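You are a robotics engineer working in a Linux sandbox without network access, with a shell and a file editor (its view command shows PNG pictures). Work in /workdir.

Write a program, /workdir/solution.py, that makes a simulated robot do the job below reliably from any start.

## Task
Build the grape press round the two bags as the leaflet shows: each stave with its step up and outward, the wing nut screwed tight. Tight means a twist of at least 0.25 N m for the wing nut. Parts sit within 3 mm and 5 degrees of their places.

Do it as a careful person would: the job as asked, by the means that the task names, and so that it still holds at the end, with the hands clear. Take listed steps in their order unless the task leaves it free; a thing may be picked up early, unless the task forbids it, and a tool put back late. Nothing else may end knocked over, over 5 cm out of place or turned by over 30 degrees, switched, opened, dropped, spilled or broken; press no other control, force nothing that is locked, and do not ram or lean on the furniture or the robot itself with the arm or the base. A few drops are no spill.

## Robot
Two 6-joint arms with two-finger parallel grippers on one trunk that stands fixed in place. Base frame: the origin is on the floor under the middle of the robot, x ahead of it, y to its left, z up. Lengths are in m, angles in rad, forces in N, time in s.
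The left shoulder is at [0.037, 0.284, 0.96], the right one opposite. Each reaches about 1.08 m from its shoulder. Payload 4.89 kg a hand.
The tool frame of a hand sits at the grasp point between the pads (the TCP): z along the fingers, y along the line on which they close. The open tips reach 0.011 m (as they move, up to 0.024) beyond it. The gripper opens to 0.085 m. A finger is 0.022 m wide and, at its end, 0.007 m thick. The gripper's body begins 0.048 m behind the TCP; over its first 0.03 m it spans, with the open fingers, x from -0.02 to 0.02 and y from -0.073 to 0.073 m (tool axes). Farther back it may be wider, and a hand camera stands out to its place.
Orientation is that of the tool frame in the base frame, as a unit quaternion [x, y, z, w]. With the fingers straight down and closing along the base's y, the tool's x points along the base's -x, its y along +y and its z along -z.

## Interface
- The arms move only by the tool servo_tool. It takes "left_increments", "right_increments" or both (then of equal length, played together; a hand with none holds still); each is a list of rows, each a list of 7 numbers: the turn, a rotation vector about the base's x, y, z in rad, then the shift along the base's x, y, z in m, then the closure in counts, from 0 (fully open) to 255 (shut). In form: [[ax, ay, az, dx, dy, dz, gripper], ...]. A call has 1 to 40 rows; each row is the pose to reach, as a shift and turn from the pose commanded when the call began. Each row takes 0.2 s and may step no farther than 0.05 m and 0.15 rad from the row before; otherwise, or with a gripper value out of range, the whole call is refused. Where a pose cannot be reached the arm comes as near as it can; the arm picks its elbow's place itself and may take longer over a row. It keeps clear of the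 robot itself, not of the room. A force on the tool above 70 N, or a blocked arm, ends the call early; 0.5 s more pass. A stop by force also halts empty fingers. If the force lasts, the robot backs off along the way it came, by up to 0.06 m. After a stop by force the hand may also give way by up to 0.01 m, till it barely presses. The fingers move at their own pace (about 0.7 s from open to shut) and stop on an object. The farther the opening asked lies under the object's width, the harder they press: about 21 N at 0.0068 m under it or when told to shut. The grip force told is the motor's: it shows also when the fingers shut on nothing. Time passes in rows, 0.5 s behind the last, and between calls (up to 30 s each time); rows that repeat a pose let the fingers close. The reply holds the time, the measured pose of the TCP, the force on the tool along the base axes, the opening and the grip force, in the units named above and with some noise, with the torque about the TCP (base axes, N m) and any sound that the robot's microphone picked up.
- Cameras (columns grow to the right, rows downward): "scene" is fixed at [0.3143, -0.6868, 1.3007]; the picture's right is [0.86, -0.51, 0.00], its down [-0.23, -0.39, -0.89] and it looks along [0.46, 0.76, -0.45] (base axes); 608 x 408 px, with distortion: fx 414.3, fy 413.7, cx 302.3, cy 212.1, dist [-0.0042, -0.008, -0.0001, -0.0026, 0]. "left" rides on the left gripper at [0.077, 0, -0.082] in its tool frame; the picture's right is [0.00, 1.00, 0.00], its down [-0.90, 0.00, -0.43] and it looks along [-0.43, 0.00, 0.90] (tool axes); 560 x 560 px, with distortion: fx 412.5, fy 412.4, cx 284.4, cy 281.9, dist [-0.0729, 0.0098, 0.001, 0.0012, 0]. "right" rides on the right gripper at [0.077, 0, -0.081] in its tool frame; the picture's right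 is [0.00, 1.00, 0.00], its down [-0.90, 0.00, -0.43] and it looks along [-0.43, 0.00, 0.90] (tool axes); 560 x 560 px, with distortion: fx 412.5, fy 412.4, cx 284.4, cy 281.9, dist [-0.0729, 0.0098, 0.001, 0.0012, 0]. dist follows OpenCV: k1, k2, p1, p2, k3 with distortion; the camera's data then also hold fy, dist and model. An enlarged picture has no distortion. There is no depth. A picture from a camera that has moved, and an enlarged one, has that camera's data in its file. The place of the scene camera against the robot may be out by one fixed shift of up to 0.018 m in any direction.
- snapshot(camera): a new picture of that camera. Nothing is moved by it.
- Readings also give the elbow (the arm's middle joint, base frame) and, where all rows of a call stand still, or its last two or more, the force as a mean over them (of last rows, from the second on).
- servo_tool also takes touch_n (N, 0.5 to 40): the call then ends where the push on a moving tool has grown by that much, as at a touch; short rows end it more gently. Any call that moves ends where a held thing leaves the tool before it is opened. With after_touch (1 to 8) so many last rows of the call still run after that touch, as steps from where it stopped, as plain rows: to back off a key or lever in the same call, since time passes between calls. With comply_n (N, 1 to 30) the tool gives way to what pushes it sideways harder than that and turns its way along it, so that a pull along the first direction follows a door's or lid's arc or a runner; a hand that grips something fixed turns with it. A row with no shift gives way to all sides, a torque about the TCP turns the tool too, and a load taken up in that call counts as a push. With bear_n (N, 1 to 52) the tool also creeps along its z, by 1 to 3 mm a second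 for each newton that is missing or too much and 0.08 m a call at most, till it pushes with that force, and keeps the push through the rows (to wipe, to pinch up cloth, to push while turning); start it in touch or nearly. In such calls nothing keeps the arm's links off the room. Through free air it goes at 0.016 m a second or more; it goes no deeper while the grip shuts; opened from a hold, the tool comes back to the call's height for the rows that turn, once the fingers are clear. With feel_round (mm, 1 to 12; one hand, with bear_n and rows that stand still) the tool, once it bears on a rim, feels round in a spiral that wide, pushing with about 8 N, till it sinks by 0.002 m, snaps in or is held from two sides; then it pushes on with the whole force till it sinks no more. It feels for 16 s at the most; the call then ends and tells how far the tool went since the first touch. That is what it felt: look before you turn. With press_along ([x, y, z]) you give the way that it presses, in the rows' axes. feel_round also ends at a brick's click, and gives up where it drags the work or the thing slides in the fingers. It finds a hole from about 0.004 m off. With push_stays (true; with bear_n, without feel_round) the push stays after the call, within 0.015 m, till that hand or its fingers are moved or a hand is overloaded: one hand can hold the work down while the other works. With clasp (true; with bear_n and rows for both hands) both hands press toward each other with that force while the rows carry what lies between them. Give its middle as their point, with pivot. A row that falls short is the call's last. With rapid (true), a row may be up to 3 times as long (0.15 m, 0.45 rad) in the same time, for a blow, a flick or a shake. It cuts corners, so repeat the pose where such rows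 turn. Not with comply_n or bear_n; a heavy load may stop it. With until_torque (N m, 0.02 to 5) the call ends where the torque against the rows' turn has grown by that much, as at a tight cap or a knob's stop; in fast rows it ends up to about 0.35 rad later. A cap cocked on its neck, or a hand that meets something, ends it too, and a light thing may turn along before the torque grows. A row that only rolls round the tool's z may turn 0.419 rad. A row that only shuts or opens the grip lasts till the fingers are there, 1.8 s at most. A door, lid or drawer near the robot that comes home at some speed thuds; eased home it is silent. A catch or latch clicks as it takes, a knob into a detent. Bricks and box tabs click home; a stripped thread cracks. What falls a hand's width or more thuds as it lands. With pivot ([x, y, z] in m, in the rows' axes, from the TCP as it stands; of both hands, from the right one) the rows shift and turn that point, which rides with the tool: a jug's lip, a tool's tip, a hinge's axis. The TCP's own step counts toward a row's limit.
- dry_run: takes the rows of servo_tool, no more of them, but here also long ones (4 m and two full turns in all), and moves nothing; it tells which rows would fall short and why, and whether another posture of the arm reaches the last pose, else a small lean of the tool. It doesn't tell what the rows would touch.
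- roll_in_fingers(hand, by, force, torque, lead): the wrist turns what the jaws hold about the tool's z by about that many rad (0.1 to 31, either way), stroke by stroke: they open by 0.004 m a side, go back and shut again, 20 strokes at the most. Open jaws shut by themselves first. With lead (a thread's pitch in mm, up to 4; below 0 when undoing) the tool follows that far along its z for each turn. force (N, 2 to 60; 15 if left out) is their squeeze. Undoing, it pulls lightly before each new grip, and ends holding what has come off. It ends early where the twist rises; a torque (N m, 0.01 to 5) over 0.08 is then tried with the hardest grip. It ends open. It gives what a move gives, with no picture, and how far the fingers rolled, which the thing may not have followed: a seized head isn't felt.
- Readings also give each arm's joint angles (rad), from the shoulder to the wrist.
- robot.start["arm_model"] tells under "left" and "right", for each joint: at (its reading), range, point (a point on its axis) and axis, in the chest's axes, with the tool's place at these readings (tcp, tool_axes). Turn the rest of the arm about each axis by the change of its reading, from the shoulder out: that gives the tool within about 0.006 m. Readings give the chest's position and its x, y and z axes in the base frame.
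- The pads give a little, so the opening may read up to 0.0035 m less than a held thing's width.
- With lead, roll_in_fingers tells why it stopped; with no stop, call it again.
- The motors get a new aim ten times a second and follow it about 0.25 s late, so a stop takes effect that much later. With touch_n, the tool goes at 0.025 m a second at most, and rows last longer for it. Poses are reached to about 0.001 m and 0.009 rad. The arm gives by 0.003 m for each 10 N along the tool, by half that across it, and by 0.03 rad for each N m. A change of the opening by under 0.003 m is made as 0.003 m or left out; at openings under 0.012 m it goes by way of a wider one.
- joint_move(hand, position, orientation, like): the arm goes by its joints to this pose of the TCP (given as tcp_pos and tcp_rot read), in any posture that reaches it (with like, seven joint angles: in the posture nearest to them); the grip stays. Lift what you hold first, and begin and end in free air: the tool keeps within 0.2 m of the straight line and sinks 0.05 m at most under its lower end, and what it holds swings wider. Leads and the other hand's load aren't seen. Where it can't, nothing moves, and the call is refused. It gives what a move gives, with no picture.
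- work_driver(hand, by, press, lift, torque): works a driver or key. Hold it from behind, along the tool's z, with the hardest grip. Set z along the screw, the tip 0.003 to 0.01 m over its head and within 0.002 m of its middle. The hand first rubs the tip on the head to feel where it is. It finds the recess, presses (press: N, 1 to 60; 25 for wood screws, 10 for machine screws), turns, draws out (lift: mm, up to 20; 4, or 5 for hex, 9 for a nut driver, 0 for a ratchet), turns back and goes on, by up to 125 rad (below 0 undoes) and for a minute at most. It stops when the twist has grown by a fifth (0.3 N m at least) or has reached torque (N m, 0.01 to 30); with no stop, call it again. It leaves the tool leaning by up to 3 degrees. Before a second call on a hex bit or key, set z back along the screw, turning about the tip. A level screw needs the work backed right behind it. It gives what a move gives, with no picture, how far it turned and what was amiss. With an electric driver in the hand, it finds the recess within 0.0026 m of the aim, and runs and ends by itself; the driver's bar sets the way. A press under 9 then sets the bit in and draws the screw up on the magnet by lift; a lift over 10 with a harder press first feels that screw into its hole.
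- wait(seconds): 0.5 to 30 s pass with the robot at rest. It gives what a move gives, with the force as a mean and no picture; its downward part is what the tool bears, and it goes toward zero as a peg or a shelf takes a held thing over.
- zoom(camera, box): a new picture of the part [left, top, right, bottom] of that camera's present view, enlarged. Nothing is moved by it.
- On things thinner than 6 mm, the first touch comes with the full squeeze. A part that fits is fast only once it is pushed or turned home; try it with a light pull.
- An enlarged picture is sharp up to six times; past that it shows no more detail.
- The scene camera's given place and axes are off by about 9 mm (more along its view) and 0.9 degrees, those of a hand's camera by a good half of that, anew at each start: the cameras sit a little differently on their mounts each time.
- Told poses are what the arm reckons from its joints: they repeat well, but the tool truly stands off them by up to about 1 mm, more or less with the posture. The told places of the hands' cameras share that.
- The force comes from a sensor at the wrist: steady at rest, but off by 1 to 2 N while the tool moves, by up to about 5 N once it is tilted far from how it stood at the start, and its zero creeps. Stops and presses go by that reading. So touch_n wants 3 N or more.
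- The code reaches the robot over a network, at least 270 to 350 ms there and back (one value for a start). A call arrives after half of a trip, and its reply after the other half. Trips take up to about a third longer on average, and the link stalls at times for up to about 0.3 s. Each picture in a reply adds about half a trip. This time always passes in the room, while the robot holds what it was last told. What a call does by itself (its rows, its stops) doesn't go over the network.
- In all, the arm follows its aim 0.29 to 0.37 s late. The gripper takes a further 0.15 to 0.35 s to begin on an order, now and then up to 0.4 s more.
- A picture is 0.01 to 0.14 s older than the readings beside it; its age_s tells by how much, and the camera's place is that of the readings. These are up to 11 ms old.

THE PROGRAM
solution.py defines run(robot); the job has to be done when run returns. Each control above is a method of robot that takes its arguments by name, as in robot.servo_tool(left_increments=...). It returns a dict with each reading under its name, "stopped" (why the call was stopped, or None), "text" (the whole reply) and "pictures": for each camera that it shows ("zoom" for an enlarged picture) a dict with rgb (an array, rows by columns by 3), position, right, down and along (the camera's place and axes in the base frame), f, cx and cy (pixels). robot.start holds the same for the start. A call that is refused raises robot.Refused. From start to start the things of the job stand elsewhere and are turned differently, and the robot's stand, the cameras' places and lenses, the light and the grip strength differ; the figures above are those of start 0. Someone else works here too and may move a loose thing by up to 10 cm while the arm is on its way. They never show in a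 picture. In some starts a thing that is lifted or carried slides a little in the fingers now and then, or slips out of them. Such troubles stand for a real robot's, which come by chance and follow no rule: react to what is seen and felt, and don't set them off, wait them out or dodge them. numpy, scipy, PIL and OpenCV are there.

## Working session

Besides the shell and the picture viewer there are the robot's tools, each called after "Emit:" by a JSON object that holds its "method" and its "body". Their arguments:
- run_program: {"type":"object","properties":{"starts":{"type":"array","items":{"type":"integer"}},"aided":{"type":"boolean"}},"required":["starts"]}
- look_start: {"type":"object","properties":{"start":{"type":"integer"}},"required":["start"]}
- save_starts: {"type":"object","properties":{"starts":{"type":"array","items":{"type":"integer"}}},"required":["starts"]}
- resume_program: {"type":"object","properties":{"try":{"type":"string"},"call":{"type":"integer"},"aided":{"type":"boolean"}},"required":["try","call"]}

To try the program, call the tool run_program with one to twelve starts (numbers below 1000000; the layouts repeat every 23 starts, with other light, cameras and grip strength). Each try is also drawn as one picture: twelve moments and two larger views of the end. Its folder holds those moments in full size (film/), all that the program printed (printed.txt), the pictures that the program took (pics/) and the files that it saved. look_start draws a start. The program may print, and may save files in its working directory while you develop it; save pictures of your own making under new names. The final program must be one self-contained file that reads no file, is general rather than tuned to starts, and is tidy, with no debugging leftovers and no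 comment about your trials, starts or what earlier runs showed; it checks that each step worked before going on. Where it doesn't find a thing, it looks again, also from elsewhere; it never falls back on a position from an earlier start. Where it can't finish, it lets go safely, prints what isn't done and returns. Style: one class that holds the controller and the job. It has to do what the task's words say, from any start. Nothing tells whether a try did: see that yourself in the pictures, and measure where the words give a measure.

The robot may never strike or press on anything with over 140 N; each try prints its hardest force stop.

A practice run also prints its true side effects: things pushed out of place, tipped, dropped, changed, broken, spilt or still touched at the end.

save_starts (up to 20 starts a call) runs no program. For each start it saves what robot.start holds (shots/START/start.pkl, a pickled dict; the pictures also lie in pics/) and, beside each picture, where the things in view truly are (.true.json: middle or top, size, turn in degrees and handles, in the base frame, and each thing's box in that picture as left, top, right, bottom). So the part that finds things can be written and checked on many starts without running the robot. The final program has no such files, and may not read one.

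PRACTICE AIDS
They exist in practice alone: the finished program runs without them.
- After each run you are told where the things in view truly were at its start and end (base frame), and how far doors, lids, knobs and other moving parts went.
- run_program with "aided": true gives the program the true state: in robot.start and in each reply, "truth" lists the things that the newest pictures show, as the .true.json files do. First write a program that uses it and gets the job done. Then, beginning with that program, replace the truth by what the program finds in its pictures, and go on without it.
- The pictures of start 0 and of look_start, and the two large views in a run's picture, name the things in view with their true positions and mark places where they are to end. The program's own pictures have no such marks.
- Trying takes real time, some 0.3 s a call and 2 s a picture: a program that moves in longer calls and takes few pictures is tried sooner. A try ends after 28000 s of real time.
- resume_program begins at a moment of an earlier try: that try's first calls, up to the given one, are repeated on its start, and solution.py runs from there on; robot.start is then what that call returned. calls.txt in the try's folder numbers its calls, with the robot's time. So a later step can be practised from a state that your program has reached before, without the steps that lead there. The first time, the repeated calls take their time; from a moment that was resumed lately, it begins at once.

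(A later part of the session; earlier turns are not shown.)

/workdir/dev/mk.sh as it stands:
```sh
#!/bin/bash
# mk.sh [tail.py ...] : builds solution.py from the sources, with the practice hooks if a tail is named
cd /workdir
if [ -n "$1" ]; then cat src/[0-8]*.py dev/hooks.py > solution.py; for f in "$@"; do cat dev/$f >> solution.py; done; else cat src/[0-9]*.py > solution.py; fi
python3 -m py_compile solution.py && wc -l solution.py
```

```bash
cd /workdir/dev; nproc; cat mock.py | head -120; cat lib.py; cat hooks.py; cat t_job.py t_fall.py t_tip.py
```

```text
2
# A stand-in robot without physics, for finding code errors and collisions offline.
from lib import *
import lib,copy,time
G=GrapePress; P=G.pose; put=G.put
RGB={'press':(150,55,45),'nut':(150,55,45),'bag':(120,75,105),'hoop':(30,30,30),'stave':(190,145,85),'board':(170,115,60),'block':(110,75,50),'rack':(95,65,42),'hand':(25,25,25)}
class Refused(Exception): pass
class Mock:
    Refused=Refused
    def __init__(m,s,events=None):
        g,vs=surveyed(s); g.find_parts(vs[2:6]); m.g=g; m.t=0; m.n=0; m.events=events or (lambda m,h:None); m.warned=set()
        m.press=g.press['left']; m.things=[Record(kind=t.kind,pose=t.pose) for t in g.things]
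        st=load(f'/workdir/shots/{s}/start.pkl'); m.pic={h:{k:v for k,v in st['pictures'][h].items() if k!='rgb'} for h in HANDS}
        m.tool={h:P(st[h+'_tcp_pos'],turn=Rotation.from_quat(st[h+'_tcp_rot']).as_rotvec()) for h in HANDS}
        m.w={h:0.085 for h in HANDS}; m.held={h:None for h in HANDS}; m.tq={h:0 for h in HANDS}; m.rng=np.random.default_rng(s)
        m.start=dict(st); m.start.update(m.reply(None)); m.start['pictures']={h:m.render(h) for h in HANDS}; m.cloud={}
    def reply(m,stop):
        r=dict(time_s=m.t,stopped=stop,text=stop or '')
        for h in HANDS:
            r.update({h+'_tcp_pos':list(m.tool[h][:3,3]),h+'_tcp_rot':list(Rotation.from_matrix(m.tool[h][:3,:3]).as_quat()),h+'_width':m.w[h],h+'_wrist_force':[0,0,0],h+'_wrist_torque':[0,0,m.tq[h]],h+'_grip_force':0})
        return r
    def all(m,but=None):
        out=[('press',p) for p in m.g.pieces('press',m.press)]
        return out+[(t.kind,p) for t in m.things if t is not but for p in m.g.pieces(t.kind,t.pose)]
    def render(m,h):
        C=m.tool[h]@m.g.mount[h]; pic=dict(m.pic[h]); pic.update(position=list(C[:3,3]),right=list(C[:3,0]),down=list(C[:3,1]),along=list(C[:3,2]),dist=[0]*5)
        f=np.array([pic['f'],pic.get('fy',pic['f'])]); c=np.array([pic['cx'],pic['cy']])
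        u,v=np.meshgrid(np.arange(560),np.arange(560)); D=(np.dstack([(u-c[0])/f[0],(v-c[1])/f[1],np.ones((560,560))])@C[:3,:3].T).astype(np.float32)
        im=np.full((560,560,3),125,np.float32); Z=np.full((560,560),9,np.float32); eye=C[:3,3]
        items=m.all()+[('hand',put(m.tool[h],p)) for p in G.hand_shape(m.w[h])[:8]]
        R=inv(m.press); rim,tan=G.socket_rims()
        items+=[('stave',put(t.pose,p)) for t in m.things if t.kind=='bag' for p in m.g.shapes['tie']]
        for kind,p in items:
            L=(p-eye)@C[:3,:3]
            if L[:,2].min()<0.005: continue
            px=L[:,:2]/L[:,2:]*f+c; a=np.clip(px.min(0).astype(int),0,560); b=np.clip(px.max(0).astype(int)+2,0,560)
            if (b<=a).any(): continue
            E=np.unique(np.round(ConvexHull(p).equations,6),axis=0); S=np.s_[a[1]:b[1],a[0]:b[0]]
            sl=D[S]@E[:,:3].T.astype(np.float32); t=(-(E[:,3]+E[:,:3]@eye)).astype(np.float32)/np.where(sl==0,1e-9,sl)
            en=np.where(sl<0,t,-1); k=en.argmax(-1); t0=en.max(-1); hit=(t0<np.where(sl>0,t,9).min(-1))&(t0<Z[S])&(t0>0)
            col=np.array(RGB[kind])*(0.72+0.28*E[k[hit],:3]@[0.3,0.25,0.92])[:,None]
            if kind=='press':
                q=put(R,eye+D[S][hit]*t0[hit][:,None]); an=(np.arctan2(q[:,1],q[:,0])+np.pi/12)%(np.pi/6)-np.pi/12; r=np.hypot(q[:,0],q[:,1])*np.cos(an)
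                col[(r<0.0526)&(q[:,2]<0.054)]*=0.75; col[(r<0.0075)&(q[:,2]>0.1)]=170
            Z[S][hit]=t0[hit]; im[S][hit]=col
        pic['rgb']=np.clip(cv2.GaussianBlur(im,(0,0),0.8)+m.rng.normal(0,1.5,im.shape),0,255).astype(np.uint8); return pic
    def snapshot(m,camera):
        m.n+=1; m.t+=0.4; r=m.reply(None); r['pictures']={camera:m.render(camera)} if camera in HANDS else {}; return r
    def wait(m,seconds): m.n+=1; m.t+=seconds; return m.reply(None)
    def floor(m,t):
        c=m.g.middle(t.kind,t.pose); r=norm(c[:2]-m.press[:2,3])
        if r<0.07 and t.pose[2,2]>0.9: return dict(bag=FLOOR,stave=FLOOR,hoop=STEP_TOP,board=BAG_TOP,block=BATTEN_TOP,nut=getattr(t,'z',THREAD_TOP))[t.kind]
        if t.kind=='stave' and any(norm(s[:2,3]-c[:2])<0.005 for k in m.things if k.kind=='rack' for s in m.g.slots(k)): return RACK_FLOOR
        return 0
    def gap(m,t): return np.vstack(m.g.pieces(t.kind,t.pose))[:,2].min()-TABLE-m.floor(t)
    def grip(m,h,o):
        if o>m.w[h]+1e-4:
            if m.held[h]:
                t=m.held[h][0]; d=m.gap(t); t.pose=P((0,0,-d))@t.pose
                if d>0.004: print('MOCK let go of',t.kind,'%.0f mm up'%(d*1000))
            m.held[h]=None; m.w[h]=o; m.tq[h]=0
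        elif not m.held[h] and o<m.w[h]:
            z=G.tip(m.w[h]); best=None
            for t in m.things:
                if t.kind=='rack' or norm(m.g.middle(t.kind,t.pose)-m.tool[h][:3,3])>0.12: continue
                if t.kind not in m.cloud: m.cloud[t.kind]=np.vstack([G.surface(p,0.002) for p in m.g.shapes[t.kind]])
                q=put(inv(m.tool[h])@t.pose,m.cloud[t.kind]); q=q[(abs(q[:,0])<0.011)&(q[:,2]<z)&(q[:,2]>z-0.038)&(abs(q[:,1])<m.w[h]/2)]
                if len(q)>5 and (best is None or len(q)>len(best[1])): best=(t,q)
            if best and np.ptp(best[1][:,1])>o:
                t,q=best; m.w[h]=np.ptp(q[:,1])
                if not hasattr(t,'z'): t.pose=m.tool[h]@P((0,-(q[:,1].max()+q[:,1].min())/2,0))@inv(m.tool[h])@t.pose
                m.held[h]=(t,inv(m.tool[h])@t.pose)
            else: m.w[h]=o
    def check(m,h):
        T=m.tool[h]; st,ro,_=m.g.posture(h,T)
        if st>FULL_REACH+0.012 or abs(ro)>2.99: m.warn('reach %s %.3f %.2f'%(h,st,ro),'reach')
        if T[2,3]>1.08: return
        key=round(m.w[h],3)
        if key not in m.cloud: m.cloud[key]=np.vstack([G.surface(p,0.005 if p[:,2].max()>-0.08 else 0.02) for p in G.hand_shape(key)])
        t=m.held[h] and m.held[h][0]; sets=[('hand',put(T,m.cloud[key]))]
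        if t: sets.append((t.kind,put(t.pose,m.cloud[t.kind][::7])))
        for name,q in sets:
            if q[:,2].min()<TABLE-0.0025: m.warn(name+' in table','table')
            q=q[q[:,2]<TABLE+0.21]
            for kind,p in m.all(t) if len(q) else []:
                if name!='hand' and (kind=='rack' and name=='stave' or kind=='press' and norm(m.g.middle(t.kind,t.pose)[:2]-m.press[:2,3])<0.07): continue
                z=q[(q>p.min(0)).all(1)&(q<p.max(0)).all(1)]
                if len(z):
                    E=ConvexHull(p).equations; d=(z@E[:,:3].T+E[:,3]).max(1).min()
                    if d<-0.0012: m.warn('%s hits %s %.1f mm'%(name,kind,-d*1000),name+kind)
    def warn(m,text,key):
        if (m.n,key) not in m.warned: m.warned.add((m.n,key)); print('MOCK #%d'%m.n,text)
    def servo_tool(m,left_increments=None,right_increments=None,touch_n=None,rapid=False,bear_n=None,until_torque=None,**k):
        m.n+=1; m.t+=0.9; rows={h:np.array(r,float) for h,r in (('left',left_increments),('right',right_increments)) if r is not None}
        assert rows and len({len(r) for r in rows.values()})==1 and all(1<=len(r)<=40 for r in rows.values())
        assert until_torque is None or 0.02<=until_torque<=5
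        for r in rows.values():
            d=np.diff(np.vstack([np.zeros(7),r]),axis=0)
            assert norm(d[:,:3],axis=1).max()<=(0.45 if rapid else 0.15) and norm(d[:,3:6],axis=1).max()<=(0.15 if rapid else 0.05) and 0<=r[:,6].min() and r[:,6].max()<=255
        S={h:m.tool[h].copy() for h in rows}; sink=0
        for i in range(len(next(iter(rows.values())))):
            dt=0.2
            for h,r in rows.items():
                T=P(turn=r[i,:3])@S[h]; T[:3,3]=S[h][:3,3]+r[i,3:6]-(0,0,sink); old=m.tool[h]; m.tool[h]=T
                if touch_n: dt=max(dt,norm((T-old)[:3,3])/0.025)
                w=m.w[h]; m.grip(h,0.085*(1-r[i,6]/255)); dt+=0.7*(abs(w-m.w[h])>0.002 and np.allclose(T,old))
                if m.held[h]:
                    t,seat=m.held[h]; yaw=G.yaw_of(T@seat@inv(t.pose)); t.pose=T@seat
                    if t.kind=='nut' and bear_n:
                        dz=-yaw/2/np.pi*0.002; t.z=getattr(t,'z',THREAD_TOP)-dz; sink+=dz
                        if t.z<BLOCK_TOP: m.tq[h]=0.5; m.t+=dt; return m.reply('stopped in row %d: the torque has grown'%i)
                    elif m.gap(t)<-1e-4 and T[2,3]<old[2,3]:
                        up=P((0,0,-m.gap(t))); t.pose=up@t.pose; m.tool[h]=up@T
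                        if not touch_n: m.warn('unguarded touch','touch')
                        return m.reply('stopped in row %d: the force on the tool changed by as much as was asked'%i)
                out=m.events(m,h)
                if out: return m.reply(out)
                if not np.allclose(T,old): m.check(h)
            m.t+=dt
        return m.reply(None)
def go(s,tail='t_job.py',events=None):
import glob,pickle,numpy as np,cv2,sys,os
def source(): return ''.join(open(f).read() for f in sorted(glob.glob('/workdir/src/[0-9]*.py')))
ns={}; exec(compile(source(),'sol','exec'),ns); globals().update(ns)
np.set_printoptions(precision=4,suppress=True,linewidth=170)
def load(f): return pickle.load(open(f,'rb'))
def bare(start):
    g=GrapePress.__new__(GrapePress); g.shapes=g.part_shapes(); g.mount={}; g.mount_error={h:np.eye(4) for h in HANDS}; g.calibrated=set(); g.grey={}; g.width={h:0.085 for h in HANDS}
    for h in HANDS:
        T=g.pose(start[h+'_tcp_pos'],turn=Rotation.from_quat(start[h+'_tcp_rot']).as_rotvec()); g.mount[h]=inv(T)@g.told_camera(start['pictures'][h])
        g.balance([g.view_of(h,start['pictures'][h])])
    return g
def draw(g,v,items,scale=1,im=None):
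    im=cv2.resize(np.clip(v.rgb,0,255).astype(np.uint8)[...,::-1],None,fx=scale,fy=scale,interpolation=cv2.INTER_CUBIC) if im is None else im
    for kind,T in items:
        P,n=g.outline(v,g.shapes[kind] if isinstance(kind,str) else kind,T)
        for u in g.project(v,g.put(T,P)): cv2.circle(im,tuple(np.round(((u+0.5)*scale-0.5)*16).astype(int)),10,(0,255,0),-1,cv2.LINE_AA,4)
    return im
import json
def truth(s):
    th={}
    for c in ('scene','left','right'):
        for t in json.load(open(f'/workdir/shots/{s}/pics/000_{c}.true.json'))['things']: th[(t['name'],tuple(t['centre']))]=t
    out=[]
    for t in th.values():
        k=t['name'].split()[-1]; off={'bag':0.0295,'board':0.0312}.get(k,0)
        T=GrapePress.pose((*t['centre'][:2],t['foot_top_z'][0]),np.radians(t['yaw']+(-90 if k=='stave' else 90)))@GrapePress.pose((-off,0,0)); out.append((k,T))
    return out
class FakeRobot:
    def __init__(s,start): s.start=start
def surveyed(s):
    d=(glob.glob(f'/workdir/runs/00[78]_start{s}'))[0]
    g=GrapePress(FakeRobot(load(f'/workdir/shots/{s}/start.pkl')))
    g.mount_error,g.press,g.grey=load(d+'/cal.pkl'); g.calibrated=set(HANDS)
    if s==14:
        for h in HANDS: g.press[h]=g.press[h]@g.pose(yaw=2*np.pi/3)
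    return g,[g.view_of(x['hand'],x['pic']) for x in map(load,sorted(glob.glob(d+'/v*.pkl')))]
SURVEYED=[0,1,2,3,4,5,6,7,8,10,11,13,14,18,19]
def revive(f):
    d=load(f); g=GrapePress.__new__(GrapePress); g.shapes=g.part_shapes(); g.failed=[]; g.clouds={}; g.random=np.random.default_rng(0)
    g.mount_error,g.press,g.grey,g.things,g.held,g.opening,g.calibrated,g.mount=(d[k] for k in 'err press grey things held opening calibrated mount'.split())
    g.shoulder=d.get('shoulder') or {'left':np.array([0.037,0.284,0.96]),'right':np.array([0.037,-0.284,0.96])}
    g.width={h:d.get('width',0.085) for h in HANDS}; g.tool={}
    if 'pic' not in d: return g,None
    v=g.view_of(d['hand'],d['pic']); g.tool[d['hand']]=v.tool
    return g,v
def six(T): return 'd%s r%s' % (np.round(T[:3, 3] * 1000, 1), np.round(np.degrees(GrapePress.turn_of(T)), 1))

import pickle, time, re
np.set_printoptions(precision=1, suppress=True, linewidth=190)
LOG = open('log.txt', 'w', buffering=1)
def log(*a): print(*a, file=LOG)
def six(T): return 'd%s r%s' % (np.round(T[:3, 3] * 1000, 1), np.round(np.degrees(GrapePress.turn_of(T)), 1))
class Spy:
    def __init__(s, robot): s.r, s.start, s.Refused, s.n = robot, robot.start, robot.Refused, 0
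    def __getattr__(s, name):
        def call(**k):
            s.n += 1
            s.last = getattr(s.r, name)(**k); return s.last
        return call
class Dev(GrapePress):
    shots = 0
    def __init__(self, robot, d=None):
        if d is None: GrapePress.__init__(self, Spy(robot)); return
        self.robot, self.shapes, self.tool, self.width, self.clouds = Spy(robot), self.part_shapes(), {}, {}, {}
        self.failed = []; self.random = np.random.default_rng(0); self.restore(d); self.shoulder = d['shoulder']; self.note(robot.wait(seconds=0.5))
    def state(self): return dict(err=self.mount_error, press=self.press, grey=self.grey, things=self.things, held=self.held, opening=self.opening, calibrated=self.calibrated, mount=self.mount, shoulder=self.shoulder)
    def restore(self, d):
        self.mount_error, self.press, self.grey, self.things, self.held, self.opening, self.calibrated, self.mount = (d[k] for k in 'err press grey things held opening calibrated mount'.split())
    def view_of(self, hand, picture):
        v = GrapePress.view_of(self, hand, picture)
        v.n = self.robot.n if self.robot.n else -1 - Dev.shots; Dev.shots += 1
        pickle.dump(dict(hand=hand, pic=picture, truth=getattr(self.robot, '__dict__').get('last', {}).get('truth'), width=self.width[hand], **self.state()), open('v%03d.pkl' % v.n, 'wb'))
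        return v
    def play(self, ways, **o):
        last = {h: [g for g in w if not np.isscalar(g)][-1:] for h, w in ways.items()}
        out = GrapePress.play(self, ways, **o); r = self.reading
        for h, g in last.items():
            log('  #%d %.1fs' % (self.robot.n, r['time_s']), h[0], o or '', 'z%.1f' % (self.tool[h][2, 3] * 1000 - 740),
                'miss %s %s' % (np.round((self.tool[h] - g[0])[:3, 3] * 1000, 1), np.round(np.degrees(self.turn_of(self.tool[h] @ inv(g[0]))), 1)) if g else '',
                'F', np.round(r[h + '_wrist_force'], 1), 'T', np.round(np.array(r[h + '_wrist_torque']) * 100), 'w%.1f' % (r[h + '_width'] * 1000), out or '',
                *[l for l in r['text'].split('\n') if re.search('sound|hear|thud|click|crack|short', l)])
        return out
    def take(self, p):
        pickle.dump(self.state(), open('s%03d.pkl' % self.robot.n, 'wb'))
        G = p.part.pose @ p.hold.approach
        log('TAKE #%d' % self.robot.n, p.part.kind, np.round(p.part.pose[:2, 3] * 1000), p.hand, 'cost %.1f' % p.cost, 'bite', np.round(p.hold.bite[:3, 3] * 1000), 'lean %.0f slant %.0f' % (np.degrees(np.arccos(min(1, -G[2, 2]))), np.degrees(np.arcsin(G[2, 1]))), 'to', six(p.place))
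        before = p.part.pose; ok = GrapePress.take(self, p)
        log('  took', ok, 'moved', six(inv(before) @ p.part.pose), 'support %.2f' % self.sup)
        return ok
    def best_fit(self, *a, **k):
        T, self.sup = GrapePress.best_fit(self, *a, **k); return T, self.sup
    def sight_held(self, hand, view):
        h = self.held[hand]; B = h.seat @ h.hold.bite; old = h.seat; s = GrapePress.sight_held(self, hand, view)
        F = self.pose(B[:3, 3])
        log('  held v%d' % view.n, six(inv(F) @ h.seat @ inv(old) @ F), 'origin', np.round((h.seat - old)[:3, 3] * 1000, 1), 'support %.2f' % s); return s
    def sight_press(self, hand, view):
        T = GrapePress.sight_press(self, hand, view); log('  press v%d' % view.n, six(inv(self.press[hand]) @ T)); return T
    def fit(self, *a, **k):
        self.last_fit = GrapePress.fit(self, *a, **k); return self.last_fit
    def seated(self, views, part):
        T, s, ok = GrapePress.seated(self, views, part); M = self.pose(self.middle(part.kind, np.eye(4)))
        log('  seated %.2f' % s, six(inv(part.pose @ M) @ T @ M), ok)
        if not ok: log('NOTE not seated v%d' % views[0].n)
        return T, s, ok
    def way_free(self, part):
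        w = GrapePress.way_free(self, part)
        log('NOTE drag #%d' % self.robot.n, part.kind, np.round(self.middle(part.kind, part.pose) * 1000 - (0, 0, 740)), w and np.round(w[2][:2] * 1000)); return w
    def regrip(self, hand, nut):
        GrapePress.regrip(self, hand, nut); log('  nut %.2f' % self.last_fit[1], six(inv(self.press[hand]) @ nut.pose), 'roll %.2f' % self.posture(hand, self.tool[hand])[1])
    def tighten(self, hand):
        pickle.dump(self.state(), open('s%03d.pkl' % self.robot.n, 'wb'))
        ok = GrapePress.tighten(self, hand); log('TIGHT', ok, getattr(self, 'twists', '')); return ok
    def twist(self, hand):
        t = GrapePress.twist(self, hand); self.twists = (getattr(self, 'twists', []) + [t])[-6:]; return t
    def find_parts(self, views):
        before = ''.join(str(len(self.every(k))) for k in COUNT)
        GrapePress.find_parts(self, views); log('FOUND #%d' % self.robot.n, {k: len(self.every(k)) for k in COUNT}, 'kept', before)
    def stray_pose(self, views, kind, spot):
        T, s = GrapePress.stray_pose(self, views, kind, spot)
        log('NOTE stray', kind, [v.n for v in views], '%.2f' % s, *(() if T is None else (np.round(self.middle(kind, T) * 1000 - (0, 0, 740)), np.round(T[2, :3] * 100)))); return T, s

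def run(robot):
    g = Dev(robot); g.build(); g.robot.snapshot(camera='scene')

class Dropper(Dev):
    drop = False; wanted = False
    def take(self, p):
        ok = Dev.take(self, p)
        if ok and p.final and self.wanted: self.wanted, self.drop = False, True
        return ok
    def play(self, ways, **o):
        h = next(iter(ways))
        if self.drop and o.get('rapid') and self.held[h] and ways[h]:
            self.drop = False; r = int(self.rng.choice([3, 4, 4, 5, 5, 6, 7, 8])); way = ways[h]
            Dev.play(self, {h: way[:r] + [self.width[h] + 0.006] + way[r:r + 1]}, **o); Dev.play(self, {h: [0.0]}); log('NOTE let fall r%d' % r)
            return 'fell'
        return Dev.play(self, ways, **o)
    def go(self, hand, goal):
        return Dev.go(self, hand, goal) and not (self.held[hand] and not self.holding(hand))
def run(robot):
    g = Dropper(robot); g.rng = np.random.default_rng(int(robot.start['left_tcp_pos'][2] * 1e4)); g.prepare()
    staves = g.rng.choice(12, 2, replace=False); ok = True
    for kind, places in g.steps():
        for k in range(len(places)):
            g.wanted = k in staves if kind == 'stave' else g.rng.random() < 0.6
            if not g.install(kind, places[k:]):
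                log('NOTE FAILED', kind, k); print('failed', kind, k); ok = False; g.wanted = False
                COUNT[kind] = min(COUNT[kind], len(g.every(kind)))
    for h in filter(g.held.get, HANDS):
        if ok: g.tighten(h)
        else: g.release(h)
    g.withdraw(); g.robot.snapshot(camera='scene')
TRIES = 6
class Dropper(Dev):
    drop = False; wanted = False
    def take(self, p):
        ok = Dev.take(self, p)
        if ok and p.final and self.wanted: self.wanted, self.drop = False, True
        return ok
    def play(self, ways, **o):
        h = next(iter(ways))
        if self.drop and o.get('rapid') and self.held[h] and ways[h]:
            self.drop = False; r = int(self.rng.choice([3, 4, 4, 5, 5, 6, 7, 8])); way = ways[h]
            Dev.play(self, {h: way[:r] + [self.width[h] + 0.006] + way[r:r + 1]}, **o); Dev.play(self, {h: [0.0]}); log('NOTE let fall r%d' % r)
            return 'fell'
        return Dev.play(self, ways, **o)
    def go(self, hand, goal):
        return Dev.go(self, hand, goal) and not (self.held[hand] and not self.holding(hand))
    def tumble(self, part):
        p = Dev.tumble(self, part); log('NOTE tumble', part.kind, p and np.round(p.place[2, :3] * 100)); return p
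    def rescue(self, part, places):
        if self.shove and not self.in_press(part):
            self.shove = False; self.dislodge(part); self.look_round(part)
            fallen = [p for p in self.loose(part.kind) if self.astray(p)]
            if not fallen: return None
            part = fallen[0]
        return Dev.rescue(self, part, places)
    shove = False
    def toss(self, kind, places):
        p = self.choose(kind, places)
        if not (p and self.take(p)): return
        st = self.stations(p.part, zone=TIPPING)[0][0]; at = (self.press[p.hand] @ st)[:3, 3] + (0.03, 0, 0.13)
        a = self.rng.uniform(-1.4, 1.4); lean = self.rng.uniform(0.8, 1.0) * np.array([np.sin(a), -np.cos(a)])
        T = self.tool_pose(at, self.rng.uniform(-1.5, 1.5), lean); self.go(p.hand, self.raised(p.hand, T))
        self.play({p.hand: self.way(p.hand, [self.raised(p.hand, T, TABLE + 0.07)], 0.02)}); self.let_go(p.hand, OPEN); log('NOTE let fall toss')
        p.part.pose = self.pose(at); self.look_round(p.part)
def run(robot):
    g = Dropper(robot); g.rng = np.random.default_rng(int(robot.start['left_tcp_pos'][2] * 1e4)); g.prepare(); steps = dict(g.steps())
    def do(kind, k):
        if not g.install(kind, steps[kind][k:]):
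            log('NOTE FAILED', kind, k); print('failed', kind, k); COUNT[kind] = min(COUNT[kind], len(g.every(kind)))
        g.wanted = g.shove = False
    for k in range(2):
        g.wanted = True; g.shove = k == 1; do('bag', k)
    g.wanted = g.shove = True; do('stave', 0)
    g.toss('board', steps['board']); do('board', 0)
    g.toss('nut', steps['nut']); do('nut', 0)
    for h in filter(g.held.get, HANDS): g.release(h)
    g.withdraw(); g.robot.snapshot(camera='scene')
TRIES = 6
```

```bash
cd /workdir/dev; export OMP_NUM_THREADS=1; (timeout 550 python3 mock.py 0 2 4 6 8 11 > /tmp/m1.txt 2>&1 &) ; timeout 550 python3 mock.py 1 3 5 7 10 13 > /tmp/m2.txt 2>&1; sleep 20; tail -n 40 /tmp/m1.txt /tmp/m2.txt | cut -c1-200
```

```text
==> /tmp/m1.txt <==
The press is built and the wing nut is tight.
start 0 sim 720 s calls 311 real 45 s in press 19
The press is built and the wing nut is tight.
start 2 sim 718 s calls 311 real 44 s in press 19
MOCK #204 hoop hits stave 1.6 mm
The press is built and the wing nut is tight.
start 4 sim 725 s calls 312 real 46 s in press 19
The press is built and the wing nut is tight.
start 6 sim 731 s calls 314 real 50 s in press 19
The press is built and the wing nut is tight.
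start 8 sim 788 s calls 335 real 56 s in press 19
The press is built and the wing nut is tight.
start 11 sim 762 s calls 325 real 57 s in press 19

==> /tmp/m2.txt <==
The press is built and the wing nut is tight.
start 1 sim 718 s calls 311 real 46 s in press 19
The press is built and the wing nut is tight.
start 3 sim 712 s calls 307 real 44 s in press 19
The press is built and the wing nut is tight.
start 5 sim 721 s calls 311 real 50 s in press 19
The press is built and the wing nut is tight.
start 7 sim 727 s calls 312 real 48 s in press 19
The press is built and the wing nut is tight.
start 10 sim 756 s calls 322 real 52 s in press 19
The press is built and the wing nut is tight.
start 13 sim 727 s calls 313 real 53 s in press 19
```

```bash
cd /workdir/dev; export OMP_NUM_THREADS=1; cat det.py; cat pl2.py; cat rs3.py
```

```text
from lib import *
import time
err={}
for s in SURVEYED:
    g,vs=surveyed(s); t0=time.time()
    g.find_parts(vs[2:]); t1=time.time()-t0
    line=[]
    for k,T in truth(s):
        c=g.every(k)
        if not c: line.append('no '+k); continue
        t=min(c,key=lambda t:norm(g.middle(k,t.pose)-g.middle(k,T))); D=inv(T)@t.pose; a=np.degrees(g.yaw_of(D))
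        if k=='hoop': a=(a+90)%180-90
        e=np.r_[(inv(T)@np.r_[g.middle(k,t.pose),1]-inv(T)@np.r_[g.middle(k,T),1])[:2]*1000,a]
        if abs(e).max()>4: line.append('%s %s'%(k,np.round(e,1)))
        else: err.setdefault(k,[]).append(e)
    print(s,'%.1fs'%t1,{k:len(g.every(k)) for k in COUNT if len(g.every(k))!=COUNT[k]},line)
for k,e in err.items(): print(k,len(e),np.mean(e,0),np.std(e,0))
from lib import *
import time
def desc(g,p):
    if not p: return 'none'
    G=p.part.pose@p.hold.approach; tipz=(inv(p.part.pose)@G@[0,0,g.tip(p.hold.width),1])[2]
    return '%s%s c%.1f bite%s tip z%.0f L%.0f S%.0f'%(p.hand[0],'' if p.final else ' VIA',p.cost,np.round(p.hold.bite[:3,3]*1000).astype(int),tipz*1000,np.degrees(np.arccos(min(1,-G[2,2]))),np.degrees(np.arcsin(G[2,1])))
if __name__=='__main__':
  for s in SURVEYED:
    g,vs=surveyed(s); g.find_parts(vs[2:6]); out=[]
    kind,places=g.steps()[0]
    for k in range(2):
        for _ in range(3):
            t0=time.time(); p=g.choose(kind,places[k:]); out.append(desc(g,p)+' %.0fs'%(time.time()-t0))
            if not p: break
            p.part.pose=g.press['left']@p.place; p.part.placed=p.final
            if p.final: break
    print(s,' | '.join(out),flush=True)
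from rs2 import *
for s,n in ((2,277),(4,263),(7,242),(5,235)):
    g,part=case(f'/workdir/runs/014_start{s}',n); t0=time.time()
    p=g.rescue(part,g.steps()[1][1][4])
    print(s,'none' if not p else '%s c%.0f %s z%.0f w%.0f'%(p.hand[0],p.cost,'final' if p.final else 'up%.1f'%p.place[2,2],p.hold.bite[2,3]*1000,p.hold.width*1000),'%.0fs'%(time.time()-t0),flush=True)
```

```bash
cd /workdir/dev; export OMP_NUM_THREADS=1; (timeout 500 python3 det.py > /tmp/d1.txt 2>&1 &); timeout 400 python3 pl2.py 2>&1 | cut -c1-200; timeout 100 python3 rs3.py 2>&1 | tail; cat /tmp/d1.txt | cut -c1-200
```

```text
0 l c9.3 bite[29 24 40] tip z32 L23 S-0 1s | r c7.2 bite[29 24 40] tip z30 L10 S-0 0s
1 r c8.1 bite[ 29 -24  48] tip z37 L7 S0 1s | r c6.8 bite[29 22 40] tip z30 L10 S-0 1s
2 r c6.8 bite[ 29 -24  40] tip z30 L10 S0 1s | r c10.2 bite[29 24 48] tip z40 L23 S-0 2s
3 l c6.6 bite[ 29 -24  40] tip z30 L10 S0 1s | r c8.9 bite[29 24 48] tip z39 L14 S-0 0s
4 r c7.1 bite[ 29 -22  40] tip z30 L10 S0 1s | r c6.9 bite[29 24 48] tip z37 L7 S-0 1s
5 r c8.2 bite[ 29 -24  40] tip z31 L14 S0 1s | l c12.1 bite[29 24 48] tip z42 L34 S-0 1s
6 r c6.2 bite[ 29 -24  40] tip z30 L10 S-0 1s | l c12.6 bite[ 29 -24  48] tip z42 L34 S-0 1s
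7 r c7.8 bite[ 29 -24  48] tip z37 L7 S0 1s | r c7.3 bite[29 22 48] tip z37 L7 S-0 0s
8 r VIA c9.7 bite[29  0 40] tip z31 L14 S-0 3s | r c6.3 bite[ 29 -24  40] tip z30 L10 S0 0s | r VIA c40.3 bite[29 22 56] tip z51 L42 S-14 2s | l c7.1 bite[29 24 48] tip z37 L7 S0 1s
10 r c7.4 bite[ 29 -24  40] tip z30 L10 S0 1s | r VIA c30.3 bite[ 29 -22  56] tip z52 L46 S-7 1s | r c7.5 bite[29 22 48] tip z37 L7 S0 0s
11 r c7.1 bite[ 29 -24  40] tip z30 L10 S0 1s | l VIA c21.1 bite[29 24 40] tip z35 L40 S-0 1s | r c6.8 bite[ 29 -22  48] tip z37 L7 S0 1s
13 r c6.8 bite[ 29 -24  40] tip z30 L10 S0 1s | l c9.2 bite[ 29 -24  48] tip z39 L18 S0 0s
14 r c7.9 bite[ 29 -24  40] tip z31 L14 S0 1s | r VIA c27.6 bite[30  0 40] tip z29 L14 S-14 6s | l c6.9 bite[ 29 -22  40] tip z30 L10 S0 1s
18 r c7.1 bite[ 29 -24  40] tip z31 L14 S-0 1s | l c7.9 bite[ 29 -22  40] tip z30 L10 S0 0s
19 r c7.4 bite[ 29 -24  40] tip z30 L10 S-0 1s | r VIA c27.0 bite[30  0 40] tip z28 L14 S14 1s | r c7.1 bite[29 24 48] tip z37 L7 S0 1s
2 r c25 up0.0 z70 w25 2s
4 l c25 up0.0 z70 w25 2s
7 l c58 up0.0 z70 w25 3s
5 l c23 up0.0 z70 w25 2s
0 3.8s {} []
1 3.6s {} []
2 3.6s {} []
3 3.8s {} []
4 3.7s {} []
5 3.3s {} []
6 3.5s {} []
7 3.2s {} []
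8 3.4s {} []
10 3.6s {} []
11 3.5s {} []
13 3.5s {} []
14 3.4s {} []
18 3.6s {} []
19 3.5s {} []
bag 30 [-0.1832  0.0909 -0.1038] [0.7737 0.6882 0.6485]
stave 180 [-0.1161 -0.0635  0.0604] [0.7655 0.6439 0.538 ]
hoop 15 [0.0395 0.1155 0.0195] [0.7945 0.9908 0.3408]
board 15 [ 0.2522 -0.0263  0.1483] [0.6995 0.589  0.4534]
```

```bash
cd /workdir; cp -r src /tmp/src_018; dev/mk.sh t_tip.py
```

```text
1649 solution.py
```

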